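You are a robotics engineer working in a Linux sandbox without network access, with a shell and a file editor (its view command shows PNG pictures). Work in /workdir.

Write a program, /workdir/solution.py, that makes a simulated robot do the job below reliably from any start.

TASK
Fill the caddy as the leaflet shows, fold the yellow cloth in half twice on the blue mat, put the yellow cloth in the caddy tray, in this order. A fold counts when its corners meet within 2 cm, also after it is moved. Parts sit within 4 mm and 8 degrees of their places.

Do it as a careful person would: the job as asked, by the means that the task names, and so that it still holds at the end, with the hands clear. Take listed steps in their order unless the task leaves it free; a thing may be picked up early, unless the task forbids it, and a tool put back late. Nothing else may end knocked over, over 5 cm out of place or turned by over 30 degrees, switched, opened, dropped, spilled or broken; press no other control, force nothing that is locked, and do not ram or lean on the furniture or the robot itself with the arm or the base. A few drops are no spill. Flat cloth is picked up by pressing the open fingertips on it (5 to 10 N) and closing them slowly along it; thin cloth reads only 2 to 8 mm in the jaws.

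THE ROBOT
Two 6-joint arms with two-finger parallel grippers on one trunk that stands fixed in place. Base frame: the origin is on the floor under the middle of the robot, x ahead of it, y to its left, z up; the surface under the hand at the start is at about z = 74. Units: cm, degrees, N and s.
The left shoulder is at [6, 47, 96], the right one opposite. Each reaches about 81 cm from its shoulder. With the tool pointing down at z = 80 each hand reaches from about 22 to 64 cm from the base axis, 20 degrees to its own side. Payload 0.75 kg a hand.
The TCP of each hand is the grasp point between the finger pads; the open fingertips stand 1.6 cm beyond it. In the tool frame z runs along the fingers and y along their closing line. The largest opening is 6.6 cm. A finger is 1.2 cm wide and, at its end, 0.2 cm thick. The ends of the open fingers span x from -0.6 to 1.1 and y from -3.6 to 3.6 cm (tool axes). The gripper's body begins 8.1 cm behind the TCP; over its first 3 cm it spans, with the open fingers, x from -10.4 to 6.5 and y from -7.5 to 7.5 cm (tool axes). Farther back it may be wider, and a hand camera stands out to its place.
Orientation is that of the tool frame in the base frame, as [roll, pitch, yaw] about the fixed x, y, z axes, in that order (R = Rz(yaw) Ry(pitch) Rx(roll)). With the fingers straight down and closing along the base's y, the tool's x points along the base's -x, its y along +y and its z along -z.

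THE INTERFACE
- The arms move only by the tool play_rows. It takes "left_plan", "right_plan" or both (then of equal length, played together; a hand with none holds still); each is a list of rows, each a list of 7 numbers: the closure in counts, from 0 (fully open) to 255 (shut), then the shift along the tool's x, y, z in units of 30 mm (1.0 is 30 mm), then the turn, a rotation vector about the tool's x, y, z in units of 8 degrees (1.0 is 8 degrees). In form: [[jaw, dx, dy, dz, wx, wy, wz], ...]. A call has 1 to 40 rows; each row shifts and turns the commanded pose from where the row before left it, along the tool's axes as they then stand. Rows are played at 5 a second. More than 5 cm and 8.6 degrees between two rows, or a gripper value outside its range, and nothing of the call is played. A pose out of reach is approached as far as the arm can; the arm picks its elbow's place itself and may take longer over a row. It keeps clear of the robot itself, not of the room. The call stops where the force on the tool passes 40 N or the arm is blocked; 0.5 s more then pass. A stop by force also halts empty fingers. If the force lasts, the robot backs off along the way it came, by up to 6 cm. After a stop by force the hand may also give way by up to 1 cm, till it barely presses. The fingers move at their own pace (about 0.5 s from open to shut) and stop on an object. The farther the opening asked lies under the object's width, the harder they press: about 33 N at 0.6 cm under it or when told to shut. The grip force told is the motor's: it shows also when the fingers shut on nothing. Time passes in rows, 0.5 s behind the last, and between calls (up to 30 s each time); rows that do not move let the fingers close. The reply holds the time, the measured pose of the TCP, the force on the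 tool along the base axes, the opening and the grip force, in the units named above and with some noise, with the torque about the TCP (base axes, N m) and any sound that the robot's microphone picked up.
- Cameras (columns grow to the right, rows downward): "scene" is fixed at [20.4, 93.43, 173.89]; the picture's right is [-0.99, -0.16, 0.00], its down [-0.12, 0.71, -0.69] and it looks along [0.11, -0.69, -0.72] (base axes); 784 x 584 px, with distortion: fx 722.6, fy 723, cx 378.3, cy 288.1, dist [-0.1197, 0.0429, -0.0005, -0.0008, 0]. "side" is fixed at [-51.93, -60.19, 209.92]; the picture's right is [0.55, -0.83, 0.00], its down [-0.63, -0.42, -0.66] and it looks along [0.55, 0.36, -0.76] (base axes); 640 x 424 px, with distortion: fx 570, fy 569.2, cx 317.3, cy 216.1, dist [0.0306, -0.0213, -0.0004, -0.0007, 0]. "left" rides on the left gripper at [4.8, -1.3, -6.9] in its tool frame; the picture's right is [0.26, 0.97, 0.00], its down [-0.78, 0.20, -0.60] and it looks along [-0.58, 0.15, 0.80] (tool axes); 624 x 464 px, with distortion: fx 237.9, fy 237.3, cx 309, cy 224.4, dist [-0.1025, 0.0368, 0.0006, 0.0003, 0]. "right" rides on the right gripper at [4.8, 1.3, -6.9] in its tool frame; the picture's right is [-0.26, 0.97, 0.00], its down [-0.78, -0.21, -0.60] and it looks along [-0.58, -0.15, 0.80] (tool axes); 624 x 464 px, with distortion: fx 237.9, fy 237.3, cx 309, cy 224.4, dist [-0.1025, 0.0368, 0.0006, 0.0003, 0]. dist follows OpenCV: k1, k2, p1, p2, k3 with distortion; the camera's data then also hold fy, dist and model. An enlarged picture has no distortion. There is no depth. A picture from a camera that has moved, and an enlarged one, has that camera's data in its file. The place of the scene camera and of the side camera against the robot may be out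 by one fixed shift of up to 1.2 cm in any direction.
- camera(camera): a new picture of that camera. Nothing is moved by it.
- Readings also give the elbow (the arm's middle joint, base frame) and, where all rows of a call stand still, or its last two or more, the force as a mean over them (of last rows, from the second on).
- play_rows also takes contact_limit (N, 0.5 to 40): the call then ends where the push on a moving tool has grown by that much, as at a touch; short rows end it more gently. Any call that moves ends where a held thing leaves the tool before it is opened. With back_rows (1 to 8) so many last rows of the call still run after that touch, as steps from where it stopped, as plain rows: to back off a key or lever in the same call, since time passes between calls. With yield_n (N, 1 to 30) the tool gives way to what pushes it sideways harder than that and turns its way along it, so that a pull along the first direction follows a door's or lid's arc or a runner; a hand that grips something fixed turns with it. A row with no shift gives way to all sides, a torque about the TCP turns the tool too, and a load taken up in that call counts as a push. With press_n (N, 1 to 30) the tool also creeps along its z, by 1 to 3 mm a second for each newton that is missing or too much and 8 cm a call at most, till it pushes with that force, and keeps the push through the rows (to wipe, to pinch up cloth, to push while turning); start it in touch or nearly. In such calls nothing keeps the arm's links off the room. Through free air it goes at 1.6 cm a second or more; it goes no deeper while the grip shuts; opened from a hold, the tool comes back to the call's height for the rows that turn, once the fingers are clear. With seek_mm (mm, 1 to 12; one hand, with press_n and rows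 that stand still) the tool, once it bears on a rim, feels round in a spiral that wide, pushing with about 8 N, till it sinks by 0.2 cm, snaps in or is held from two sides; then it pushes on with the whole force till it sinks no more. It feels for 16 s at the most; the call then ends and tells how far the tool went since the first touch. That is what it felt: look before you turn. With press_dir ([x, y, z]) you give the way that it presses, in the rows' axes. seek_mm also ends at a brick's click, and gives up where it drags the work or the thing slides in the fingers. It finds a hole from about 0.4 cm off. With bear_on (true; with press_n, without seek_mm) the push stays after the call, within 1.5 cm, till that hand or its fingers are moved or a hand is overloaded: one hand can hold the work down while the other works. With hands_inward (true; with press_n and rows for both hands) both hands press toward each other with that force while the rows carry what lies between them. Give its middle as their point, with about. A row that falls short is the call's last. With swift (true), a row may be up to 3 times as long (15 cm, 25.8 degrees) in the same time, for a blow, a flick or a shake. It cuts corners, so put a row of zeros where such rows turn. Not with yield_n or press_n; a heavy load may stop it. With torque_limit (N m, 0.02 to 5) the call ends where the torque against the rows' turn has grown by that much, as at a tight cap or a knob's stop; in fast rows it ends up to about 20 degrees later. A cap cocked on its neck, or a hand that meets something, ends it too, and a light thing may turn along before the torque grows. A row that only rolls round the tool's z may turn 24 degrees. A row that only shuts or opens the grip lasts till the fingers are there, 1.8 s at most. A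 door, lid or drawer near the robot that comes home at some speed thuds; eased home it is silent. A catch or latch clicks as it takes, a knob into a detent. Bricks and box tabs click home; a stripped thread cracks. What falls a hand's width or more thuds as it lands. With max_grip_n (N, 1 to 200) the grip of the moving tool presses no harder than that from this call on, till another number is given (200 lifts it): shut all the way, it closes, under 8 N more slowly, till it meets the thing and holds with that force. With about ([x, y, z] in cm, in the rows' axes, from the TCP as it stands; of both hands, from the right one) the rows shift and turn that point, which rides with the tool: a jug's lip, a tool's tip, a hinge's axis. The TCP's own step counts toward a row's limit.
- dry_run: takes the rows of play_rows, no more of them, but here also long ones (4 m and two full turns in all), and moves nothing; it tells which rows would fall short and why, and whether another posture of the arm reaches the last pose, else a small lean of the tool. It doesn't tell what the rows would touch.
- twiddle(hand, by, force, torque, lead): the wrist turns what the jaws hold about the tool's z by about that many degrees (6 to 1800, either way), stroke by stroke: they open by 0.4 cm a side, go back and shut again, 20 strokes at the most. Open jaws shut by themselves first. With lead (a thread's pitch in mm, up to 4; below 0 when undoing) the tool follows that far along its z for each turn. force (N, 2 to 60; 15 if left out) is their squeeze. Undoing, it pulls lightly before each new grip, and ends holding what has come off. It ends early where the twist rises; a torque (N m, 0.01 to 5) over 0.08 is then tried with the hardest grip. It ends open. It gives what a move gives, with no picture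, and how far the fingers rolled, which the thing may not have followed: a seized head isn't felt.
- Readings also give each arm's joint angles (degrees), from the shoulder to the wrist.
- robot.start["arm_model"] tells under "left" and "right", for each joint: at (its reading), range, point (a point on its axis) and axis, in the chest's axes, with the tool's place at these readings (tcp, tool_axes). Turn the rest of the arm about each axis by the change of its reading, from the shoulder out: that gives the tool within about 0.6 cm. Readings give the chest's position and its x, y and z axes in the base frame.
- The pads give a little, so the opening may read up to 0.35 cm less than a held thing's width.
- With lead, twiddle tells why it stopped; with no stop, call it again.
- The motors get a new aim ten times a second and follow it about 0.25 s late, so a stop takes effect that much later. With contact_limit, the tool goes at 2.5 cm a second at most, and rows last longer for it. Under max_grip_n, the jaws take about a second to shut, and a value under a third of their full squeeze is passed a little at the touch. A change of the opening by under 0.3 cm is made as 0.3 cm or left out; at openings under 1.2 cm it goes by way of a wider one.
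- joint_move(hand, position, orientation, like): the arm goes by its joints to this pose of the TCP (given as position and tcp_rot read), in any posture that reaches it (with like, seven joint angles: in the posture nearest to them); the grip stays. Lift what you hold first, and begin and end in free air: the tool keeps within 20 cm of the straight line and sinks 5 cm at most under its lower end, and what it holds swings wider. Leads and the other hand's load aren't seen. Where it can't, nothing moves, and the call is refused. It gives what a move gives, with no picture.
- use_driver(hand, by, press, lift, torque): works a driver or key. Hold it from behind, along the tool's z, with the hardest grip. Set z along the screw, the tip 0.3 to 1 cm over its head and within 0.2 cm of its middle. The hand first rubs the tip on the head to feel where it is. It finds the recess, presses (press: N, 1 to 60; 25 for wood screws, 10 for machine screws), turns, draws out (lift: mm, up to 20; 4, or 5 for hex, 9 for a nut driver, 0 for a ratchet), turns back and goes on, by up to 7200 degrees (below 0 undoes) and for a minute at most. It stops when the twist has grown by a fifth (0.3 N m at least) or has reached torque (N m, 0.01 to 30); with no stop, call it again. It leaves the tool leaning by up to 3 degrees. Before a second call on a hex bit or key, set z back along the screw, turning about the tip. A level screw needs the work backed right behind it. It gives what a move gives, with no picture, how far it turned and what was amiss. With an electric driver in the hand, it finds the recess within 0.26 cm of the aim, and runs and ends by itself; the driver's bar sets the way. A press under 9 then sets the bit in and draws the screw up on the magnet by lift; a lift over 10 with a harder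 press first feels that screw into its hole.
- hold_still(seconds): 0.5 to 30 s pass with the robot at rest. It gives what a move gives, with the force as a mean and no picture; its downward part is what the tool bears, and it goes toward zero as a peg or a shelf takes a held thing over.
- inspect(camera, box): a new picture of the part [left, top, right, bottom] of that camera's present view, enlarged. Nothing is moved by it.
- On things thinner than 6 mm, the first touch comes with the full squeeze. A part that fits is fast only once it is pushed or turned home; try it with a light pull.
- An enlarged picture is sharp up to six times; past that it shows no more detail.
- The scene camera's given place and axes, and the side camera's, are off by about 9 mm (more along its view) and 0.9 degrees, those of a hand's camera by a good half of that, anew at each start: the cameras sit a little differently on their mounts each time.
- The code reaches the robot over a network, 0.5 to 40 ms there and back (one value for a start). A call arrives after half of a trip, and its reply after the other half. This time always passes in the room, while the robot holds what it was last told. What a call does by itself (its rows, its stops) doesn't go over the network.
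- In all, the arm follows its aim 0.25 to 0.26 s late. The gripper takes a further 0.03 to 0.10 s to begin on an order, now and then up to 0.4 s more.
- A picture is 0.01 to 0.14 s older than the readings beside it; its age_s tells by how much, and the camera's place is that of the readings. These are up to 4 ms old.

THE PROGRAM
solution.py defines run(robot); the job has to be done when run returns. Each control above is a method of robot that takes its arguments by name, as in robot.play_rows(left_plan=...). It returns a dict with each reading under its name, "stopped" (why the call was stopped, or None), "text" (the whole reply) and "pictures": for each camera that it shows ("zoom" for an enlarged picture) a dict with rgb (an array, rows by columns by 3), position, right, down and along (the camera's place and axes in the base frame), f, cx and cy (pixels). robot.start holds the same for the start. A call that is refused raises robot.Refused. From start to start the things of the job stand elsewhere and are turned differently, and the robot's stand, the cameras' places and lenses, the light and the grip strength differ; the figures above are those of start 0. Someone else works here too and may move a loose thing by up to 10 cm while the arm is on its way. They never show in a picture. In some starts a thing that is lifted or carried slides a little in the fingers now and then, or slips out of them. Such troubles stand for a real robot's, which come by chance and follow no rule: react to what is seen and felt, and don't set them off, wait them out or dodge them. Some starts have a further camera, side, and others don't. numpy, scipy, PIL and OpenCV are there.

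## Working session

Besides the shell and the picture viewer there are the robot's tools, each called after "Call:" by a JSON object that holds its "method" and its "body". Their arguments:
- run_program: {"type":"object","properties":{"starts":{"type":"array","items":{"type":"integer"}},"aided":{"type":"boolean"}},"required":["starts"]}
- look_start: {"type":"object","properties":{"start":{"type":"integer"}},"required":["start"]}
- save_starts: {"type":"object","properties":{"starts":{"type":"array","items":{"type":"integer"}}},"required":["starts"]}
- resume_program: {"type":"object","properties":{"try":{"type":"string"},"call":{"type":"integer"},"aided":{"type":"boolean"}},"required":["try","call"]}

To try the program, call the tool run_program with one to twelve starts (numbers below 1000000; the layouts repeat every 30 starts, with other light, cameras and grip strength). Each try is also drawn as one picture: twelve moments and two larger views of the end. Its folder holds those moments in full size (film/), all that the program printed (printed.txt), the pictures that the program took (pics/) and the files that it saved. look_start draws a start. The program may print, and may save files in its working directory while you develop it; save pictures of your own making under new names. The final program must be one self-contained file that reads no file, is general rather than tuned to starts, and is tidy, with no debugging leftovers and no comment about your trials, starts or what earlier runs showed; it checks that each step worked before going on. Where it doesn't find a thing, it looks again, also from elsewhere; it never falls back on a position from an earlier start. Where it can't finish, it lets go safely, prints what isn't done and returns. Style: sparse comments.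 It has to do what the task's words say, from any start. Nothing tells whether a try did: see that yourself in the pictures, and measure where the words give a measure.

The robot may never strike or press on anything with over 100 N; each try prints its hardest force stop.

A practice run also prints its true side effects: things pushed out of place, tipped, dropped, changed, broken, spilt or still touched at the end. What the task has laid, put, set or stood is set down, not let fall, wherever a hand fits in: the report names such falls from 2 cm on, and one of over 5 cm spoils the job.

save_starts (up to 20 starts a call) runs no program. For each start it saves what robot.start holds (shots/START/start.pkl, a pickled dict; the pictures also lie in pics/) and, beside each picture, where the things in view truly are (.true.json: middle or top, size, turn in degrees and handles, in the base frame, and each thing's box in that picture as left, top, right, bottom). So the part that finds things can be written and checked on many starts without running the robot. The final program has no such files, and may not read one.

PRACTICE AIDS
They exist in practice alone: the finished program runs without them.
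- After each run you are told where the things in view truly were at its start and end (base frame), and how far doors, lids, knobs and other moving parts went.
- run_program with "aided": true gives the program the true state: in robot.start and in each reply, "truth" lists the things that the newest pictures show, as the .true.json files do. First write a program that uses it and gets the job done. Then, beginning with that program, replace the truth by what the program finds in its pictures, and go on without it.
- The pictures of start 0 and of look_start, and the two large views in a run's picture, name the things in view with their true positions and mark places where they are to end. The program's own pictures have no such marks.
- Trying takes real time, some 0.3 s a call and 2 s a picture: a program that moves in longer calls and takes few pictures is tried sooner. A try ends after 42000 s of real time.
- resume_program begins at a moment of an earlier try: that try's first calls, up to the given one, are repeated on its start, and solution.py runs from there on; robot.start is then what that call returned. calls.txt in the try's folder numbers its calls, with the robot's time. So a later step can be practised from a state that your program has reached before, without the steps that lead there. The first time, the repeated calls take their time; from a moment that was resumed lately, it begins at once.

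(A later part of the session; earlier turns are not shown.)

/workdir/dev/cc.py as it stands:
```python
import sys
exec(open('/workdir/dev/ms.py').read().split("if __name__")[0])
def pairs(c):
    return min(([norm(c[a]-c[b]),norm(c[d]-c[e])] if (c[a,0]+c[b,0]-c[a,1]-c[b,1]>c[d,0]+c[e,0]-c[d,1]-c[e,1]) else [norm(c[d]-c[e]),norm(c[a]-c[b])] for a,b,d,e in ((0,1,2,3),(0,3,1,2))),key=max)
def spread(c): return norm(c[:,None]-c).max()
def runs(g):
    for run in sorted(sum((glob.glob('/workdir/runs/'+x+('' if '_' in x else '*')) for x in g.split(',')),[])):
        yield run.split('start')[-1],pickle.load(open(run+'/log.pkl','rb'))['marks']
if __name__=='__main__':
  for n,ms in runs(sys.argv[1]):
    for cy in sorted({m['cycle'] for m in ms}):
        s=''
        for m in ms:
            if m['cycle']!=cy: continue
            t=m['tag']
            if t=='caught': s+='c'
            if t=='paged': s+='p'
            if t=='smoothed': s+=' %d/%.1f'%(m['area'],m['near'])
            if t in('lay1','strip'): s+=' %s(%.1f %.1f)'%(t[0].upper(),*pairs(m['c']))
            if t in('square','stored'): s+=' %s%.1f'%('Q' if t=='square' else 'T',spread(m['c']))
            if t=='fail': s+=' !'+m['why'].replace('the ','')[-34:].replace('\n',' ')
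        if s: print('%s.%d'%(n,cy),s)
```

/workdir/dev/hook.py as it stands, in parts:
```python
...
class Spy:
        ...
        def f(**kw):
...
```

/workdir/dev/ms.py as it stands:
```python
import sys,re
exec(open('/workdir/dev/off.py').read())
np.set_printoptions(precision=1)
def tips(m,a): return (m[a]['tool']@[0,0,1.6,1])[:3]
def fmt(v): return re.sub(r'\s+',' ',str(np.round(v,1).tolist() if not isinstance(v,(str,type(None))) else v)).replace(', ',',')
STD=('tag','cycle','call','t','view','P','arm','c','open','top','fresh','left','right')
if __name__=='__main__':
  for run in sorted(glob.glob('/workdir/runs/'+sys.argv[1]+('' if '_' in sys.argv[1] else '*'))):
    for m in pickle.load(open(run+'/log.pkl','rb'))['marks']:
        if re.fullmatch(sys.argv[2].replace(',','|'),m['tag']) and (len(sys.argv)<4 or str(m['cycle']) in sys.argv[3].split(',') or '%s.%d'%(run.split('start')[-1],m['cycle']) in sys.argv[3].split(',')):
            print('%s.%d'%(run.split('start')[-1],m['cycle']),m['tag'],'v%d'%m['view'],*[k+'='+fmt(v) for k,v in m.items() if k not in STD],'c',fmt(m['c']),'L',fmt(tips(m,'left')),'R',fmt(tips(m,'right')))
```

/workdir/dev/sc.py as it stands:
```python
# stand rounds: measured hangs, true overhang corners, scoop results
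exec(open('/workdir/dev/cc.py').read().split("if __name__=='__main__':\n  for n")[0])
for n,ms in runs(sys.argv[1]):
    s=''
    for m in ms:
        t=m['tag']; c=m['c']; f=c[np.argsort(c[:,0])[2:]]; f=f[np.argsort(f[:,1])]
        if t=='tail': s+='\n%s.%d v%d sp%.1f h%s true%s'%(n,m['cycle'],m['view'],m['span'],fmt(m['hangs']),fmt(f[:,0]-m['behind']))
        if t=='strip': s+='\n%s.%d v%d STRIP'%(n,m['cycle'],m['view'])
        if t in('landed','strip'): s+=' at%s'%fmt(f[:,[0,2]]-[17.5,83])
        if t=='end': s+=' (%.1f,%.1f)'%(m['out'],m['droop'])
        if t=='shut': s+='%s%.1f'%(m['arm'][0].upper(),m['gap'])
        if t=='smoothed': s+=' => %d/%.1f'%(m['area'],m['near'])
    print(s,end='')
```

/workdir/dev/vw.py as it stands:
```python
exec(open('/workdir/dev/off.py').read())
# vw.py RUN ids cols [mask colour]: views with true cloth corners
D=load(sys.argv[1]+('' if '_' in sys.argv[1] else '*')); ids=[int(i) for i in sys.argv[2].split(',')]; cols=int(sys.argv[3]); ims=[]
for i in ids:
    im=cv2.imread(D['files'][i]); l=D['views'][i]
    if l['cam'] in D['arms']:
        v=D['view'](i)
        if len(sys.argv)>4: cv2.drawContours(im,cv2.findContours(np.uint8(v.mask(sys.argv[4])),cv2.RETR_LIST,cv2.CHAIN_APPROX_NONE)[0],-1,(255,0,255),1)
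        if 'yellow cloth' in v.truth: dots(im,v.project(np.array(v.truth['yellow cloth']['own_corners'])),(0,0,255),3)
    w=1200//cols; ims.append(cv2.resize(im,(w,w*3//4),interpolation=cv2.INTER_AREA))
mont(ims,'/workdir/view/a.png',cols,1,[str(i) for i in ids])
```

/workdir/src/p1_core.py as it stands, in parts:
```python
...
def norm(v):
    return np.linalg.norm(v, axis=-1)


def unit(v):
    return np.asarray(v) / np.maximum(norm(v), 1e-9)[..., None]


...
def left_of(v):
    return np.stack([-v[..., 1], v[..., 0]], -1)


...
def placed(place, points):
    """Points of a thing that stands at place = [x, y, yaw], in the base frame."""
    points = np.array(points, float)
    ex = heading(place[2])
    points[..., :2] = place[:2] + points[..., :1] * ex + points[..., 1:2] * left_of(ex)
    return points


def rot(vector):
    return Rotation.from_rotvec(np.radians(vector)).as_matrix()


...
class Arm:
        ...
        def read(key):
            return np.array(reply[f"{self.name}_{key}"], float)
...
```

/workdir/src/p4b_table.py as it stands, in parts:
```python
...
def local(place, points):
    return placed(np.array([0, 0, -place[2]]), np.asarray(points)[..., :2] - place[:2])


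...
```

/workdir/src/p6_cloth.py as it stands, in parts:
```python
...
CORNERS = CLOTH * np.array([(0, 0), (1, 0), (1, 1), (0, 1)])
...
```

```bash
cd /workdir; python3 dev/cc.py 135; python3 dev/sc.py 135 | cut -c1-200; echo; for s in 132 139; do grep "identify\|trouble\|plan\|STOP" runs/135_start$s/log.txt | cut -c1-200 | sed 's/array//g; s/  */ /g' | head -8; done
```

```text
130.1 ccp 99/1.1 !a hand does not get hold of cloth
130.2 ccp 100/0.5 L(0.9 1.0) S(0.8 0.3) Q1.3 Q1.2 T1.2
131.1 ccp 100/0.6 L(0.8 0.5) S(0.8 0.3) Q2.8 Q2.7 T2.7
131.2 ccp !hand does not get hold of a corner !e('left hand does not hold cloth')
132.1 cc !hands do not both hold cloth
132.2 ccp !hands do not both hold cloth
132.3 ccp !right hand does not hold cloth
132.4 ccp 98/1.2 !right hand does not hold cloth
133.1 ccp !hands do not both hold cloth
133.2 ccp !left hand does not hold cloth
133.3 ccp 94/1.5 95/1.2 96/1.8 97/0.8 L(1.9 0.7) S(1.6 1.3) Q3.2 Q3.1 T2.1
134.1 ccp !loth does not stick out over stand
134.2  !a move was stopped
134.3 ccp 98/0.7 L(0.6 0.6) S(0.9 1.3) Q3.4 Q3.3 T2.4
135.1 ccp !hand does not get hold of a corner
135.2 ccp !hand does not get hold of a corner
135.3  !cloth could not be picked up
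135.4  !a move was stopped
135.5 c !a move was stopped !down Trouble('a move was stopped')
135.6  !a move was stopped
139.1 ccp !hand does not get hold of a corner
139.2 ccp !hand does not get hold of a corner
139.3 ccp !hand does not get hold of a corner
140.1 ccp !right hand does not hold cloth
140.2 cc !hands do not both hold cloth
140.3 ccp !hand does not get hold of a corner
141.1 c !cloth's lowest corner was not seen
141.2 ccccp !hand does not get hold of a corner
141.3 ccp !hand does not get hold of a corner
147.1 ccp !left hand does not hold cloth
147.2 ccp !hands do not both hold cloth
147.3 ccp 99/0.6 L(0.5 1.5) S(1.0 1.4) Q2.2 Q2.3 T2.1
148.1 ccp 86/3.4 !a hand does not get hold of cloth
148.2 ccp 91/2.5 !hand does not get hold of a corner
149.1 ccp !hand does not get hold of a corner
149.2 ccp !hand does not get hold of a corner !('right hand does not hold cloth')
149.3 ccp !hand does not get hold of a corner

130.1 v101 sp25.9 h[25.8,26.4] true[24.8,25.8] at[[2.1,-1.1],[1.6,-1.9]] (2.3,1.9)R1.8 (2.3,1.8)L1.8
130.1 v113 sp25.2 h[25.8,25.8] true[24.8,25.0] at[[2.0,-0.9],[0.8,-2.4]] (1.6,2.3)R1.8 (1.1,2.7)L2.8
130.1 v125 sp24.8 h[17.0,25.6] true[25.2,24.8] => 99/1.1
130.2 v168 sp26.2 h[27.0,25.0] true[26.3,23.7] at[[1.6,-1.9],[1.6,-1.2]] (1.9,2.2)R1.8 (2.0,1.9)L1.6
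130.2 v180 sp25.5 h[25.8,26.6] true[24.8,26.0] at[[1.6,-1.2],[1.4,-2.0]] (2.3,1.8)R0.0 (2.6,1.5)R1.8 (2.3,1.8)L1.6
130.2 v195 sp24.3 h[27.2,27.2] true[26.3,26.4] => 100/0.5
130.2 v204 STRIP at[[1.9,1.0],[1.9,0.2]] (2.5,0.2)R2.8 (2.5,0.4)L2.4
131.1 v99 sp26.5 h[26.2,28.2] true[24.8,28.6] at[[2.0,-0.3],[2.7,-2.7]] (2.5,1.5)R0.0 (2.5,1.5)R1.7 (1.3,3.4)L2.0
131.1 v114 sp24.5 h[26.8,25.6] true[27.5,24.8] at[[0.3,-4.0],[2.1,-1.5]] (1.3,4.0) (1.3,3.8)R2.0 (2.0,2.0)L2.0
131.1 v129 sp25.1 h[25.4,25.8] true[25.5,25.3] => 100/0.6
131.1 v138 STRIP at[[2.7,-0.5],[2.5,-1.3]] (1.6,2.2)R3.0 (2.0,1.5)L2.5
131.2 v194 sp23.0 h[23.6,25.8] true[21.7,25.6] at[[1.0,-1.2],[2.1,-1.1]] (1.6,2.0) (1.6,2.2) (1.6,2.0)R0.0
132.3 v134 sp25.7 h[24.0,24.2] true[25.3,21.0] at[[0.2,-3.6],[0.1,0.4]] (2.6,3.2)R1.8 (1.9,0.4)L1.8
132.4 v173 sp23.5 h[25.4,20.0] true[24.5,16.1] at[[1.4,-2.3],[0.7,-0.1]] (2.6,1.9)R2.0 (1.0,0.0)L0.0 (2.0,0.8) (2.2,0.8)L2.0
132.4 v191 sp23.8 h[25.6,27.2] true[23.8,26.0] at[[2.0,0.6],[2.2,-0.3]] (2.5,1.6)R2.5 (2.9,1.0)L1.8
132.4 v203 sp24.8 h[26.2,26.0] true[25.4,24.4] => 98/1.2
133.3 v147 sp24.4 h[25.4,26.0] true[24.6,25.0] at[[0.5,-2.1],[1.5,-1.6]] (-0.1,3.2)R9.2 (2.0,2.0)L2.0
133.3 v159 sp25.4 h[28.6,25.8] true[27.9,24.5] at[[1.2,-1.2],[1.6,-2.0]] (1.1,1.9)R2.4 (-0.2,3.1)L0.0 (1.0,3.2)L2.7
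133.3 v174 sp24.6 h[26.6,25.0] true[26.3,23.2] => 94/1.5
133.3 v192 sp24.3 h[24.4,25.4] true[23.1,25.1] at[[0.7,-1.5],[1.7,-2.3]] (1.1,2.2)R2.3 (2.5,2.2)L2.0
133.3 v204 sp24.9 h[27.0,25.6] true[26.9,24.7] => 95/1.2
133.3 v218 sp23.4 h[24.2,25.2] true[23.6,25.3] at[[0.5,-2.4],[1.1,-2.3]] (1.1,2.0)R2.3 (1.3,2.2)L1.8
133.3 v230 sp24.5 h[27.0,27.4] true[26.2,26.6] => 96/1.8
133.3 v248 sp23.9 h[24.6,25.4] true[23.3,25.0] at[[0.8,-1.3],[2.4,-1.4]] (1.6,1.6)R2.0 (2.3,1.9)L2.0
133.3 v260 sp24.8 h[27.2,26.0] true[26.7,25.4] => 97/0.8
133.3 v269 STRIP at[[3.4,-0.3],[3.0,-1.6]] (2.8,1.9)R2.9 (3.2,0.8)L2.3
134.1 v95 sp23.6 h[17.0,21.6] true[21.8,13.3] at[[2.1,0.1],[-16.1,0.6]]
134.3 v136 sp25.5 h[25.0,24.8] true[24.3,23.8] at[[2.4,-0.7],[1.8,-1.8]] (2.6,1.6)R1.8 (2.6,1.8)L1.6
134.3 v148 sp24.7 h[27.4,27.4] true[26.3,26.0] at[[1.9,-0.6],[1.9,0.1]] (2.5,1.3)R1.8 (2.5,0.8)L1.8
134.3 v160 sp25.0 h[26.8,27.6] true[26.4,26.4] => 98/0.7
134.3 v169 STRIP at[[2.8,-1.3],[2.3,-1.5]] (3.2,1.5)R2.6 (3.4,0.5)L2.6
135.1 v95 sp23.3 h[17.0,23.0] true[14.0,22.6] at[[-16.2,1.3],[2.8,0.8]]
135.2 v133 sp23.9 h[17.0,23.2] true[15.0,23.7] at[[-16.7,1.4],[3.2,1.1]]
139.1 v86 sp24.3 h[26.0,26.0] true[25.9,25.6] at[[1.9,-2.1],[1.5,-1.7]] (1.0,2.7)R0.0 (1.9,1.6)R0.0 (2.0,1.6)R0.0
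139.2 v126 sp25.5 h[25.6,22.2] true[25.9,21.8] at[[3.0,-2.5],[2.8,0.0]] (1.7,2.8)R0.0 (1.6,2.5)R0.0 (1.4,2.7)R0.0
139.3 v165 sp22.4 h[17.0,22.8] true[23.0,13.5] at[[-16.6,1.6],[2.4,-1.1]]
140.3 v147 sp25.3 h[26.8,25.2] true[26.3,23.7] at[[0.2,-1.9],[1.4,-1.7]] (1.3,2.5)R1.8 (1.7,2.0)L1.8
140.3 v159 sp26.5 h[27.4,27.2] true[26.9,26.9] at[[1.0,-2.4],[0.2,-2.6]] (0.5,2.8)R2.4 (-0.4,3.2)L0.0 (-0.4,3.1)L0.0 (1.6,1.9)L0.0
141.2 v131 sp24.3 h[21.4,23.8] true[19.9,23.6] at[[1.4,-0.3],[0.8,-2.4]] (1.9,1.2)R0.0 (1.7,1.2) (1.7,1.2)R0.0
141.3 v173 sp22.7 h[23.0,25.4] true[20.2,25.2] at[[0.5,0.4],[0.9,-2.3]] (1.1,1.0)R0.0 (1.1,1.0) (1.1,1.0)R0.0
147.3 v146 sp24.3 h[22.4,24.0] true[20.4,23.7] at[[0.8,0.1],[1.8,-2.0]] (2.0,0.7)R1.7 (1.9,2.3)L2.0
147.3 v158 sp24.6 h[27.6,25.8] true[25.8,24.6] at[[1.9,1.3],[1.9,-1.1]] (2.5,1.0)R2.0 (2.6,1.3)L2.2
147.3 v170 sp24.9 h[25.8,26.0] true[26.6,24.4] => 99/0.6
147.3 v182 STRIP at[[1.1,-0.7],[1.6,-0.5]] (2.6,0.4)R2.8 (2.8,0.5)L2.5
148.1 v100 sp23.3 h[27.0,23.2] true[26.4,26.1] at[[1.9,-1.0],[1.0,-5.5]] (2.3,2.7)R1.8 (0.4,6.2)L0.0 (1.1,5.3) (1.3,5.2)L2.2
148.1 v118 sp24.8 h[25.8,24.2] true[25.0,23.4] at[[2.1,-1.4],[2.0,-1.6]] (1.7,2.5)R1.5 (1.6,2.3)L1.8
148.1 v130 sp25.3 h[24.8,26.4] true[25.1,26.3] => 86/3.4
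148.2 v185 sp26.2 h[26.4,22.6] true[25.7,24.2] at[[1.7,-2.2],[0.7,-4.1]] (2.0,2.8)R1.8 (0.4,4.9)L2.2
148.2 v197 sp26.5 h[26.0,25.6] true[24.9,24.9] at[[0.7,-1.4],[1.3,-1.8]] (2.2,1.8)R2.0 (1.9,2.2)L1.8
148.2 v209 sp25.0 h[25.8,27.2] true[25.1,26.7] => 91/2.5
148.2 v233 sp24.0 h[23.0,24.0] true[21.9,23.5] at[[0.6,-2.4],[0.0,-2.1]] (-0.1,3.0)R2.7 (0.1,3.1)L0.0 (0.1,3.0) (0.1,3.0)L0.0
149.1 v103 sp25.6 h[17.0,22.4] true[14.9,21.6] at[[-16.0,0.9],[2.5,0.0]]
149.2 v139 sp25.2 h[27.0,25.8] true[26.3,24.7] at[[0.5,-1.8],[2.1,-0.8]] (1.1,2.3)R8.2 (1.9,1.9)L0.0 (1.7,2.0) (1.7,2.0)L0.0
149.3 v186 sp23.5 h[17.0,23.0] true[12.4,23.7] at[[-17.9,1.0],[3.7,0.7]]

[63 108 173] MARK identify 6.61 6.55 {'item': 'air duster', 'kind': 'S', 'place': ([41.17, -8.87, 74. , 0. , 0. , 1. ]), 'true': ([40.7, -8.3, 79.9, 0. ])}
[63 108 173] MARK plan 6.61 6.55 {'item': 'air duster', 'hand': 'right', 'tilt': 4, 'room': 0.8599999999999999, 'steepest': 68}
[81 136 200] MARK identify 6.61 6.59 {'item': 'air duster', 'kind': 'S', 'place': ([ 55.6 , -16.75, 74.4 , 0. , 0. , 1. ]), 'true': ([ 55.2, -16. , 80.3, 0. ])}
[81 136 200] MARK plan 6.61 6.59 {'item': 'air duster', 'hand': 'right', 'tilt': 4, 'room': 0.8799999999999999, 'steepest': 68}
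[98 162 226] MARK identify 6.61 6.61 {'item': 'air duster', 'kind': 'S', 'place': ([ 55.37, -16.36, 74.4 , 0. , 0. , 1. ]), 'true': ([ 55. , -15.6, 80.3, 0. ])}
[98 162 227] MARK plan 6.61 6.61 {'item': 'air duster', 'hand': 'right', 'tilt': 4, 'room': 0.8799999999999999, 'steepest': 68}
[115 188 252] MARK identify 6.61 6.59 {'item': 'air duster', 'kind': 'S', 'place': ([ 55.54, -16.49, 74.4 , 0. , 0. , 1. ]), 'true': ([ 55.1, -15.7, 80.3, 0. ])}
[115 188 252] MARK plan 6.61 6.59 {'item': 'air duster', 'hand': 'right', 'tilt': 4, 'room': 0.8799999999999999, 'steepest': 68}
[63 109 174] MARK identify 6.60 6.60 {'item': 'air duster', 'kind': 'S', 'place': ([ 45.8 , -25.52, 74. , 0. , 0. , 1. ]), 'true': ([ 46.6, -25. , 79.9, 0. ])}
[63 109 174] MARK plan 6.60 6.60 {'item': 'air duster', 'hand': 'right', 'tilt': 0, 'room': 0.8999999999999999, 'steepest': 68}
[81 136 201] MARK identify 6.60 6.60 {'item': 'air duster', 'kind': 'S', 'place': ([ 54.79, -19.3 , 74.4 , 0. , 0. , 1. ]), 'true': ([ 55.5, -18.8, 80.3, 0. ])}
[81 136 202] MARK plan 6.60 6.60 {'item': 'air duster', 'hand': 'right', 'tilt': 0, 'room': 0.8999999999999999, 'steepest': 68}
[99 162 226] MARK identify 6.60 6.60 {'item': 'air duster', 'kind': 'S', 'place': ([ 55.53, -19.06, 74.4 , 0. , 0. , 1. ]), 'true': ([ 56.3, -18.5, 80.3, 0. ])}
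[99 162 226] MARK plan 6.60 6.60 {'item': 'air duster', 'hand': 'right', 'tilt': 0, 'room': 0.8999999999999999, 'steepest': 68}
[116 187 249] MARK identify 6.60 6.56 {'item': 'air duster', 'kind': 'S', 'place': ([ 55.76, -19.06, 74.4 , 0. , 0. , 1. ]), 'true': ([ 56.5, -18.6, 80.3, 0. ])}
[116 187 250] MARK plan 6.60 6.56 {'item': 'air duster', 'hand': 'right', 'tilt': 0, 'room': 0.8999999999999999, 'steepest': 68}
```

```bash
cd /workdir; cat dev/ms.py | head -30; cat dev/mv.py; cat > dev/sq.py <<'E'
# second fold: true corners in the target frame at laid/down/square/stored
exec(open('/workdir/dev/cc.py').read().split("if __name__=='__main__':\n  for n")[0])
def loc(p,c):
    a=np.radians(p[2]); d=c[:,:2]-p[:2]; return np.c_[d@[np.cos(a),np.sin(a)],d@[-np.sin(a),np.cos(a)],c[:,2]-74.15]
for n,ms in runs(sys.argv[1]):
    for i,m in enumerate(ms):
        if m['tag']!='laid': continue
        q=[x for x in ms[i:] if x['cycle']==m['cycle'] and x['tag'] in('down','square','stored')]
        if len(q)<2: continue
        o=np.argsort(m['c'][:,2]); p=np.r_[m['c'][o[:2],:2].mean(0),q[1]['yaw']]
        tip=lambda x:(x['right']['tool']@[0,0,1.6,1])[None,:3]
        print('%s.%d v%d'%(n,m['cycle'],m['view']),'seen',fmt(loc(p,np.r_[m['corner'],0][None])[0,:2]),'blunt %.1f turn %d'%(m['blunt'],m['turn']),'tip',fmt(loc(p,tip(q[0]))[0]),'sides',fmt(q[1]['sides']),[x['view'] for x in ms if x['cycle']==m['cycle'] and x['tag']=='close'])
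        for x in q[:2]: print('   ',x['tag'],fmt(loc(p,x['c'][o])))
E
python3 dev/sq.py 135,132
```

```text
import sys,re
exec(open('/workdir/dev/off.py').read())
np.set_printoptions(precision=1)
def tips(m,a): return (m[a]['tool']@[0,0,1.6,1])[:3]
def fmt(v): return re.sub(r'\s+',' ',str(np.round(v,1).tolist() if not isinstance(v,(str,type(None))) else v)).replace(', ',',')
STD=('tag','cycle','call','t','view','P','arm','c','open','top','fresh','left','right')
if __name__=='__main__':
  for run in sorted(glob.glob('/workdir/runs/'+sys.argv[1]+('' if '_' in sys.argv[1] else '*'))):
    for m in pickle.load(open(run+'/log.pkl','rb'))['marks']:
        if re.fullmatch(sys.argv[2].replace(',','|'),m['tag']) and (len(sys.argv)<4 or str(m['cycle']) in sys.argv[3].split(',') or '%s.%d'%(run.split('start')[-1],m['cycle']) in sys.argv[3].split(',')):
            print('%s.%d'%(run.split('start')[-1],m['cycle']),m['tag'],'v%d'%m['view'],*[k+'='+fmt(v) for k,v in m.items() if k not in STD],'c',fmt(m['c']),'L',fmt(tips(m,'left')),'R',fmt(tips(m,'right')))
# dev/mv.py RUN cols start:ids ...  several starts in one picture
import sys,subprocess,cv2,numpy as np
sys.path.insert(0,'/workdir/dev')
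tiles=[]; cols=int(sys.argv[2])
for a in sys.argv[3:]:
    s,ids=a.split(':'); subprocess.run(['python3','dev/vw.py','%s_start%s'%(sys.argv[1],s),ids,str(cols)]); im=cv2.imread('view/a.png'); n=len(ids.split(',')); r=-(-n//cols); h=im.shape[0]//r; w=im.shape[1]//cols
    tiles+=[im[i//cols*h:i//cols*h+h,i%cols*w:i%cols*w+w] for i in range(n)]
tiles+=[0*tiles[0]]*(-len(tiles)%cols)
cv2.imwrite('view/a.png',np.vstack([np.hstack(tiles[i:i+cols]) for i in range(0,len(tiles),cols)]))
107.2 v153 seen [0.6,-0.4] blunt 0.3 turn 5 tip [3.3,2.4,1.8] sides [14.7,14.5,14.4,14.6] []
    down [[-0.2,-0.0,0.2],[-0.3,0.1,0.3],[2.1,1.2,4.1],[1.9,0.7,4.2]]
    square [[-0.2,-0.0,0.1],[-0.3,0.0,0.2],[0.3,0.2,1.2],[-0.6,-0.0,0.4]]
118.1 v137 seen [-2.1,-2.7] blunt 1.7 turn 3 tip [1.3,-0.9,3.6] sides [15.1,16.4,16.3,18.4] []
    down [[-0.8,0.5,1.8],[-1.3,0.7,1.8],[-0.5,-0.6,6.6],[-0.4,-0.7,7.0]]
    square [[-0.7,-0.0,1.0],[-1.3,0.2,0.8],[-1.9,-3.6,0.9],[-1.7,-3.7,1.0]]
121.2 v170 seen [6.8,-3.4] blunt 0.7 turn -67 tip [9.8,-0.8,1.9] sides [16.1,16.6,16.5,14.7] []
    down [[-0.6,0.5,0.1],[-1.4,0.8,0.8],[9.2,-2.1,3.4],[9.0,-1.4,3.8]]
    square [[-0.6,0.5,0.1],[-1.4,0.8,0.8],[7.8,-3.1,0.1],[8.2,-3.1,0.8]]
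126.2 v162 seen [-0.2,-0.5] blunt 0.6 turn 5 tip [2.6,2.5,2.9] sides [15.1,14.4,14.4,14.9] []
    down [[0.3,-0.2,0.1],[-0.4,0.2,1.0],[1.3,3.1,4.5],[1.4,1.9,4.8]]
    square [[0.4,-0.2,0.1],[-0.5,0.1,1.0],[0.4,1.8,1.6],[-0.2,0.7,1.1]]
130.2 v214 seen [-0.2,0.4] blunt 0.6 turn 0 tip [2.9,3.0,2.4] sides [14.8,14.9,14.3,14.5] [218, 220, 222, 229, 231, 233]
    down [[-0.3,0.2,0.0],[0.3,-0.0,0.0],[2.8,1.3,3.4],[2.2,1.5,4.4]]
    square [[-0.3,0.1,-0.1],[0.3,-0.0,-0.1],[0.1,0.2,0.2],[0.2,0.4,1.1]]
131.1 v148 seen [-0.3,2.2] blunt 3.7 turn 1 tip [3.0,4.3,2.6] sides [14.9,15.3,14.1,14.7] [152, 154, 156, 163, 165, 167]
    down [[0.3,-0.4,-0.1],[-0.5,0.0,-0.1],[3.3,1.4,3.8],[1.6,2.5,5.0]]
    square [[0.3,-0.4,-0.1],[-0.5,-0.1,-0.1],[0.8,0.8,2.2],[-1.0,1.7,0.4]]
133.3 v279 seen [-1.4,0.3] blunt 0.4 turn -1 tip [1.2,3.1,1.7] sides [15.4,14.2,14.6,15.3] [283, 285, 287, 294, 296, 298]
    down [[-2.1,0.1,0.5],[0.1,0.0,0.2],[0.2,1.5,4.4],[0.2,2.5,4.5]]
    square [[-2.1,0.1,0.2],[0.0,-0.0,0.1],[-2.1,1.1,0.5],[-1.5,1.6,2.4]]
134.3 v179 seen [-0.7,0.5] blunt 0.6 turn -1 tip [2.4,2.6,6.7] sides [16.2,14.7,15.2,14.7] [183, 185, 187, 194, 196, 198]
    down [[-0.7,0.2,0.1],[0.4,-0.3,0.1],[1.1,2.2,8.8],[0.4,1.4,9.5]]
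    square [[-0.8,-0.1,0.1],[0.4,-0.2,0.2],[-1.6,0.1,0.8],[-2.9,-0.4,0.3]]
147.3 v192 seen [-0.4,0.2] blunt 0.3 turn 1 tip [2.4,3.0,1.9] sides [15.4,14.7,14.6,14.4] [196, 198, 200, 207, 209, 211]
    down [[0.5,-0.0,0.1],[-0.9,0.2,0.1],[1.9,1.7,3.3],[1.2,2.3,3.9]]
    square [[0.5,-0.1,0.1],[-0.7,-0.0,0.1],[-0.2,0.9,1.6],[-0.5,1.2,1.5]]
```

```bash
cd /workdir; python3 dev/mv.py 135 3 130:218,220,222 147:196,198,200 133:283,285,287 134:194,196,198
```

```text
(no output)
```

View /workdir/view/a.png

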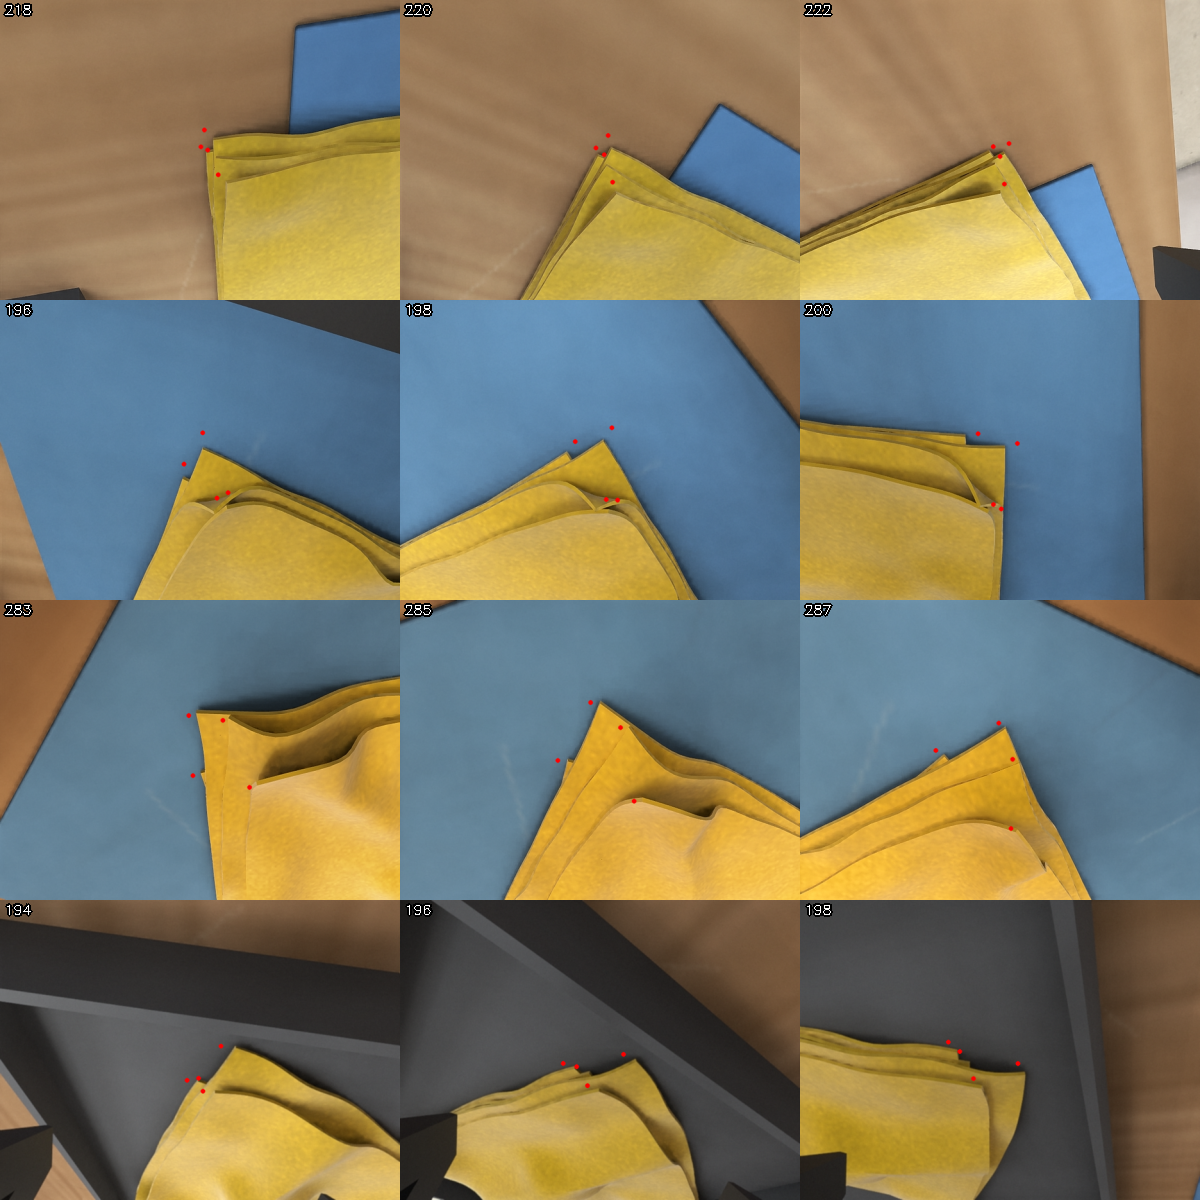

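```bash
cd /workdir; cat > dev/pv.py <<'E'
# layer offsets: far minus near corner, (along strip, toward first crease), at the right(held) and left(free) end
exec(open('/workdir/dev/cc.py').read().split("if __name__=='__main__':\n  for n")[0])
for n,ms in runs(sys.argv[1]):
    s=''
    for m in ms:
        t=m['tag']; c=m['c']
        if t=='seen':
            ids=[norm(c[:,:2]-p).argmin() for p in placed(m['place'],CORNERS)]; yaw=m['place'][2]; flat=c[ids]; pl=m['place']
            s='%s.%d flat%s'%(n,m['cycle'],fmt((local(pl,flat)-CORNERS)-(local(pl,flat)-CORNERS).mean(0))); ctr=(local(pl,flat)-CORNERS).mean(0)
        if not s: continue
        nr,fr,fl,nl=c[ids]
        if t=='pinched' and 'pin' not in s and 'lay1' not in s: s+=' pin%s'%fmt([local(pl,tips(m,a))[0]-ctr[0] for a in('right','left')])
        if t in('hung1','lay1','strip'):
            u=unit((nr+fr-nl-fl)[:2]); A=np.array([[*u,0],[*left_of(u),0] if t!='hung1' else [0,0,1]]); s+=' %s%s'%(t,fmt(np.r_[A@(fr-nr),A@(fl-nl)]))
        if t in('square','stored'):
            mid=TRm=None
            w=m['yaw'] if t=='square' else [x for x in ms if x['call']>m['call'] and x['tag']=='close'][:1]
            if t=='stored':
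                if not w: continue
                w=w[0]['yaw']
            A=rot([0,0,-w]); o=(nl+fl)/2; s+='\n     %s nl%s fl%s | nr%s fr%s %.1f'%(t,*[fmt(A@(x-o)) for x in(nl,fl,nr,fr)],spread(c))
            if t=='stored' or True: print(s,end=''); s=' '
        if t in('stored','fail'): s==' ' and print(); s=''
E
python3 dev/pv.py 135,132
```

```text
107.2 flat[[0.2,0.0],[-0.1,0.2],[-0.1,0.3],[0.0,-0.6]] pin[15.2,15.2] hung1[-0.4,-0.4,-0.6,-0.1] lay1[-0.6,-0.2,-0.8,0.9] strip[-0.6,0.3,-0.8,0.6]
     square nl[-0.1,0.0,0.1] fl[0.1,-0.0,-0.0] | nr[-0.4,-0.0,0.2] fr[0.5,0.1,1.1] 1.2 
     square nl[-0.1,0.1,0.1] fl[0.1,-0.1,-0.0] | nr[-0.4,-0.0,0.2] fr[0.5,0.1,1.1] 1.2118.1 flat[[0.2,0.2],[0.2,-0.0],[-0.0,0.1],[-0.3,-0.2]] pin[14.8,14.6] hung1[0.2,-0.2,0.1,-0.1] lay1[0.5,0.2,-0.1,0.3] strip[0.3,0.3,3.0,2.9]
     square nl[-0.3,0.1,-0.2] fl[0.3,-0.1,0.1] | nr[-0.9,-3.7,0.0] fr[-0.7,-3.8,0.1] 4.0
121.2 flat[[-0.1,0.7],[0.1,-0.1],[0.0,0.0],[0.0,-0.6]] pin[14.5,14.4] hung1[0.2,-0.2,-0.2,0.0] lay1[0.5,0.5,-0.1,0.5] strip[0.1,0.8,-0.1,0.6]
     square nl[-0.4,0.1,0.3] fl[0.4,-0.1,-0.4] | nr[8.8,-3.7,-0.4] fr[9.2,-3.7,0.3] 10.3 
     square nl[-0.4,0.1,0.3] fl[0.4,-0.1,-0.4] | nr[9.0,-2.6,-0.4] fr[9.4,-2.6,0.2] 10.2
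126.2 flat[[0.3,0.0],[0.1,0.3],[-0.2,0.3],[-0.1,-0.6]] pin[14.6,15.0] hung1[-0.5,0.0,-0.4,-0.1] lay1[-0.3,0.9,-0.5,0.4] strip[-0.7,1.3,-0.5,0.8]
     square nl[-0.4,0.2,0.5] fl[0.4,-0.2,-0.5] | nr[-0.2,0.7,0.5] fr[0.4,1.8,1.0] 2.4 
     square nl[-0.4,0.2,0.5] fl[0.4,-0.2,-0.5] | nr[-0.2,0.7,0.5] fr[0.4,1.7,1.0] 2.4130.2 flat[[-0.0,0.4],[-0.1,-0.2],[-0.1,-0.0],[0.2,-0.2]] pin[14.9,14.5] hung1[-0.4,0.0,0.1,0.8] lay1[-0.1,-0.1,-0.5,0.9] strip[-0.0,0.1,-0.2,0.2]
     square nl[-0.3,0.1,0.0] fl[0.3,-0.1,0.0] | nr[0.1,0.1,0.3] fr[0.2,0.3,1.2] 1.3 
     square nl[-0.2,0.1,0.0] fl[0.2,-0.1,-0.0] | nr[0.2,0.2,0.2] fr[0.2,0.4,1.0] 1.2  pin[12.4,1.8]
     stored nl[-0.1,0.1,0.0] fl[0.1,-0.1,-0.1] | nr[0.1,0.3,0.2] fr[0.4,0.4,0.9] 1.2
131.1 flat[[-0.0,0.5],[-0.1,-0.3],[0.1,-0.3],[0.1,0.1]] pin[14.5,14.4] hung1[0.5,-0.5,0.5,0.1] lay1[0.4,0.2,0.3,0.4] strip[-0.2,0.2,-0.1,0.3]
     square nl[-0.4,0.1,0.0] fl[0.4,-0.1,0.0] | nr[-0.9,1.9,0.5] fr[0.9,1.0,2.3] 2.8 
     square nl[-0.4,0.2,0.1] fl[0.4,-0.2,-0.0] | nr[-0.8,1.9,0.4] fr[1.1,0.9,2.1] 2.7  pin[18.3,-11.5]
     stored nl[-0.2,0.1,0.0] fl[0.2,-0.1,-0.0] | nr[-0.8,1.9,0.2] fr[0.9,1.0,2.0] 2.7
133.3 flat[[0.4,0.3],[-0.0,-0.2],[-0.4,0.1],[0.0,-0.2]] pin[14.5,14.4] hung1[0.4,-0.5,0.3,0.2] lay1[0.9,1.1,0.2,0.7] strip[-0.4,0.9,0.0,1.3]
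     square nl[-1.1,0.1,0.1] fl[1.1,-0.1,-0.0] | nr[-1.0,1.1,0.4] fr[-0.4,1.6,2.2] 3.2 
     square nl[-1.1,0.0,0.1] fl[1.1,-0.0,-0.0] | nr[-1.1,1.1,0.4] fr[-0.5,1.6,2.1] 3.1  pin[9.0,3.7]
     stored nl[-0.8,0.2,0.1] fl[0.8,-0.2,-0.1] | nr[-0.6,1.2,0.5] fr[0.7,0.7,0.7] 2.1
134.3 flat[[-0.0,0.2],[-0.1,0.2],[-0.1,0.0],[0.2,-0.4]] pin[15.0,14.7] hung1[-0.3,-0.1,-0.1,-0.4] lay1[-0.3,0.4,-0.5,0.3] strip[-0.5,0.7,-0.6,0.7]
     square nl[-0.6,0.0,-0.0] fl[0.6,-0.0,0.1] | nr[-2.7,-0.2,0.2] fr[-1.4,0.3,0.7] 3.4 
     square nl[-0.6,0.1,0.0] fl[0.6,-0.1,0.0] | nr[-2.7,-0.3,0.2] fr[-1.4,0.2,0.8] 3.3  pin[8.3,3.3]
     stored nl[-0.2,0.2,0.0] fl[0.2,-0.2,0.0] | nr[-2.2,0.2,0.1] fr[-0.8,0.2,0.9] 2.4
147.3 flat[[0.4,0.3],[-0.2,0.0],[-0.1,0.1],[-0.1,-0.4]] pin[15.1,15.4] hung1[0.3,-0.2,-0.2,0.3] lay1[0.1,0.5,-0.3,1.5] strip[0.5,0.8,-0.4,1.3]
     square nl[-0.6,0.1,0.0] fl[0.6,-0.1,0.0] | nr[-0.1,1.0,1.5] fr[-0.4,1.2,1.4] 2.2 
     square nl[-0.6,0.2,0.0] fl[0.6,-0.2,0.0] | nr[0.0,0.9,1.5] fr[-0.4,1.3,1.4] 2.3  pin[12.3,4.9]
     stored nl[-0.5,0.2,0.0] fl[0.5,-0.2,0.0] | nr[0.1,1.1,1.5] fr[0.3,1.1,1.4] 2.1
```

```bash
cd /workdir; cat > dev/sf.py <<'E'
# scoops: aimed vs true corner y, tips after clamp, stops
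exec(open('/workdir/dev/cc.py').read().split("if __name__=='__main__':\n  for n")[0])
for n,ms in runs(sys.argv[1]):
    for i,m in enumerate(ms):
        if m['tag']!='end': continue
        x=ms[i+1]; c=m['c']; f=c[np.argsort(c[:,0])[2:]]; f=f[np.abs(f[:,1]-m['y']).argmin()]
        if x['tag']=='shut' and 1<x['gap']<3.2 and len(sys.argv)<3: continue
        print('%s.%d v%d'%(n,m['cycle'],m['view']),'out %.1f droop %.1f'%(m['out'],m['droop']),'true',fmt(f-[17.5,m['y'],83]),
          *(('%s%.1f'%(x['arm'][0].upper(),x['gap']),'tip',fmt(tips(x,x['arm'])-[17.5,m['y'],83]),'after',fmt(x['c'][norm(c-f).argmin()]-[17.5,m['y'],83])) if x['tag']=='shut' else (x['tag'],(x.get('why') or '')[:70],fmt(x.get('off')))))
E
python3 dev/sf.py 135
```

```text
130.2 v183 out 2.3 droop 1.8 true [1.5,-0.2,-1.4] R0.0 tip [-1.0,2.9,3.6] after [2.0,-0.0,-0.8]
131.1 v102 out 2.5 droop 1.5 true [2.1,-0.5,-0.4] R0.0 tip [-1.3,2.9,4.0] after [2.0,-0.2,-0.3]
131.1 v117 out 1.3 droop 4.0 true [0.8,-0.2,-4.0] short  [[0.7,-0.0,-6.2,-18.9,-2.6,1.6]]
131.2 v197 out 1.6 droop 2.0 true [0.7,-0.7,-1.6] short  [[1.4,-0.1,-5.1,-18.9,-2.7,1.6]]
131.2 v200 out 1.6 droop 2.2 true [0.7,-0.7,-1.6] short  [[1.4,0.0,-4.9,-18.9,-2.7,1.8]]
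131.2 v203 out 1.6 droop 2.0 true [0.7,-0.7,-1.6] R0.0 tip [-0.9,4.0,3.6] after [-1.5,3.8,3.8]
132.4 v179 out 1.0 droop 0.0 true [0.6,-0.3,-0.3] L0.0 tip [-1.0,-2.9,3.0] after [0.8,-0.3,-0.1]
132.4 v182 out 2.0 droop 0.8 true [1.5,-0.6,-0.9] short  [[1.4,0.1,-5.0,-18.8,2.6,-2.3]]
133.3 v150 out -0.1 droop 3.2 true [0.1,-0.4,-2.2] R9.2 tip [0.5,2.7,0.9] after [0.7,0.7,0.9]
133.3 v165 out -0.2 droop 3.1 true [1.5,-0.6,-2.1] L0.0 tip [0.2,-2.3,0.7] after [2.0,-1.1,-1.4]
139.1 v89 out 1.0 droop 2.7 true [1.4,0.1,-2.4] R0.0 tip [0.5,2.9,0.6] after [2.6,0.5,-1.2]
139.1 v92 out 1.9 droop 1.6 true [2.6,0.7,-1.3] R0.0 tip [0.4,3.2,0.8] after [2.7,1.3,-0.4]
139.1 v95 out 2.0 droop 1.6 true [2.8,1.0,-0.6] R0.0 tip [0.5,3.5,0.5] after [2.8,1.0,-0.6]
139.2 v129 out 1.7 droop 2.8 true [2.1,0.1,-3.1] R0.0 tip [-0.2,2.5,0.8] after [1.8,0.4,-3.1]
139.2 v132 out 1.6 droop 2.5 true [1.9,0.2,-3.1] R0.0 tip [0.5,3.0,1.5] after [1.9,0.2,-3.1]
139.2 v135 out 1.4 droop 2.7 true [1.9,0.2,-3.1] R0.0 tip [0.6,3.7,0.7] after [2.3,0.0,-2.7]
140.3 v165 out -0.4 droop 3.2 true [0.2,0.0,-2.6] L0.0 tip [0.6,-2.4,0.6] after [0.2,0.0,-2.6]
140.3 v168 out -0.4 droop 3.1 true [0.2,0.0,-2.6] L0.0 tip [0.5,-3.1,0.6] after [1.7,-0.3,-2.0]
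140.3 v171 out 1.6 droop 1.9 true [1.7,-0.4,-2.0] L0.0 tip [0.4,-3.6,0.6] after [1.7,-0.4,-2.0]
141.2 v134 out 1.9 droop 1.2 true [1.4,-0.3,-0.3] R0.0 tip [-1.2,2.9,3.9] after [1.3,-0.1,0.0]
141.2 v137 out 1.7 droop 1.2 true [1.3,-0.2,0.0] short  [[1.5,-0.1,-5.0,-18.7,-3.2,2.2]]
141.2 v140 out 1.7 droop 1.2 true [1.3,-0.2,0.0] R0.0 tip [-1.0,3.9,3.9] after [1.3,-0.2,-0.2]
141.3 v176 out 1.1 droop 1.0 true [0.4,-1.8,0.4] R0.0 tip [-1.1,2.9,3.8] after [0.4,-1.8,0.4]
141.3 v179 out 1.1 droop 1.0 true [0.4,-1.6,0.4] short  [[1.5,-0.0,-5.1,-18.9,-2.5,1.6]]
141.3 v182 out 1.1 droop 1.0 true [0.4,-1.5,0.4] R0.0 tip [-1.2,3.9,3.9] after [0.4,-1.5,0.4]
148.1 v106 out 0.4 droop 6.2 true [0.6,0.0,-5.6] L0.0 tip [3.2,-2.5,0.7] after [0.4,-0.1,-5.5]
148.1 v109 out 1.1 droop 5.3 true [0.4,-0.2,-5.5] short  [[-0.6,0.1,-5.0,-19.1,2.8,-1.9]]
148.2 v239 out 0.1 droop 3.1 true [0.0,0.6,-2.3] L0.0 tip [-0.9,-3.1,3.8] after [0.2,0.5,-2.3]
148.2 v242 out 0.1 droop 3.0 true [0.2,0.6,-2.3] short  [[1.3,-0.0,-5.3,-18.8,2.8,-1.9]]
148.2 v245 out 0.1 droop 3.0 true [0.2,0.6,-2.3] L0.0 tip [0.6,-3.4,1.0] after [0.2,0.6,-2.3]
149.2 v142 out 1.1 droop 2.3 true [0.2,0.5,-1.9] R8.2 tip [0.7,2.8,-0.3] after [0.6,0.6,-0.3]
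149.2 v145 out 1.9 droop 1.9 true [1.8,0.2,-1.2] L0.0 tip [-1.0,-2.9,3.9] after [1.8,0.1,-1.4]
149.2 v148 out 1.7 droop 2.0 true [1.8,0.1,-1.4] short  [[1.4,0.1,-4.9,-19.3,2.3,-1.5]]
149.2 v151 out 1.7 droop 2.0 true [1.8,0.1,-1.4] L0.0 tip [-0.9,-4.0,4.0] after [1.9,0.1,-1.4]
```

```bash
cd /workdir; grep -A6 "MARK end" runs/135_start141/log.txt | cut -c1-420 | head -24; python3 dev/mv.py 135 3 139:94,95,96 140:170,171,172 141:133,134,135
```

```text
[448 731 1485] MARK end 0.26 6.59 {'y': np.float64(-13.0), 'out': np.float64(1.850000000000005), 'droop': np.float64(1.1500000000000057)}
[449 733 1489] TEXT right hand out of reach, approached as far as the arm can: row 5 (row 5: the arm would meet the robot's body; short by 0.4 cm and 0.0 degrees) | right joints allow a turn about the tool's z of: [0.0, -60.0]
[452 738 1500] TEXT right hand out of reach, approached as far as the arm can: row 1 (row 1: the arm would meet the robot's body; short by 0.8 cm and 1.0 degrees) | right joints allow a turn about the tool's z of: [220.0, -120.0]
[453 739 1502] TEXT right hand out of reach, approached as far as the arm can: row 1 (row 1: the arm would meet the robot's body; short by 0.4 cm and 0.0 degrees) | right joints allow a turn about the tool's z of: [220.0, -120.0]
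[455 741 1508] MARK shut 0.26 0.00 {'gap': np.float64(0.0)}
[462 753 1535] MARK end 0.26 6.56 {'y': np.float64(-12.85), 'out': np.float64(1.7000000000000028), 'droop': np.float64(1.1500000000000057)}
[463 755 1539] TEXT right hand out of reach, approached as far as the arm can: row 5 (row 5: the arm would meet the robot's body; short by 0.6 cm and 0.0 degrees) | right joints allow a turn about the tool's z of: [0.0, -60.0]
[464 755 1540] TEXT right hand out of reach, approached as far as the arm can: row 1 (row 1: the arm would meet the robot's body; short by 0.6 cm and 0.0 degrees) | right joints allow a turn about the tool's z of: [0.0, -60.0]
[465 755 1541] MARK short 0.26 6.56 {'why': None, 'off': [array([  1.47,  -0.08,  -4.99, -18.71,  -3.22,   2.25])]}
[472 767 1567] MARK end 0.26 6.56 {'y': np.float64(-12.85), 'out': np.float64(1.7000000000000028), 'droop': np.float64(1.1500000000000057)}
[475 773 1578] TEXT right hand out of reach, approached as far as the arm can: row 1 (row 1: the arm would meet the robot's body; short by 0.7 cm and 1.0 degrees) | right joints allow a turn about the tool's z of: [220.0, -120.0]
[476 774 1581] TEXT right hand out of reach, approached as far as the arm can: row 1 (row 1: the arm would meet the robot's body; short by 0.4 cm and 0.0 degrees) | right joints allow a turn about the tool's z of: [220.0, -120.0]
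[478 776 1587] MARK shut 0.26 0.00 {'gap': np.float64(0.0)}
[481 780 1595] MARK fail 0.26 6.59 {'why': 'the right hand does not get hold of a corner'}
[498 809 1651] MARK pressed 3.46 6.59 {'aim': array([[42.63, 26.15]])}
[501 818 1689] MARK pinched 0.22 6.59 {'opening': 3.5, 'gap': [np.float64(2.2)]}
--
[589 971 2165] MARK end 0.26 6.59 {'y': np.float64(-11.649400000000012), 'out': np.float64(1.100000000000005), 'droop': np.float64(1.0)}
[593 977 2189] TEXT right hand out of reach, approached as far as the arm can: row 1 (row 1: the arm would meet the robot's body; short by 0.6 cm and 1.0 degrees) | right joints allow a turn about the tool's z of: [220.0, -120.0]
[594 979 2193] TEXT right hand out of reach, approached as far as the arm can: row 1 (row 1: the arm would meet the robot's body; short by 0.5 cm and 0.0 degrees) | right joints allow a turn about the tool's z of: [220.0, -120.0]
[596 981 2201] MARK shut 0.26 0.00 {'gap': np.float64(0.0)}
[603 993 2244] MARK end 0.26 6.56 {'y': np.float64(-11.771050000000011), 'out': np.float64(1.100000000000005), 'droop': np.float64(1.0)}
[604 994 2249] TEXT right hand out of reach, approached as far as the arm can: row 5 (row 5: the arm would meet the robot's body; short by 0.4 cm and 0.0 degrees) | right joints allow a turn about the tool's z of: [0.0, -60.0]
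[605 995 2252] TEXT right hand out of reach, approached as far as the arm can: row 1 (row 1: the arm would meet the robot's body; short by 0.8 cm and 0.0 degrees) | right joints allow a turn about the tool's z of: [0.0, -60.0]
```

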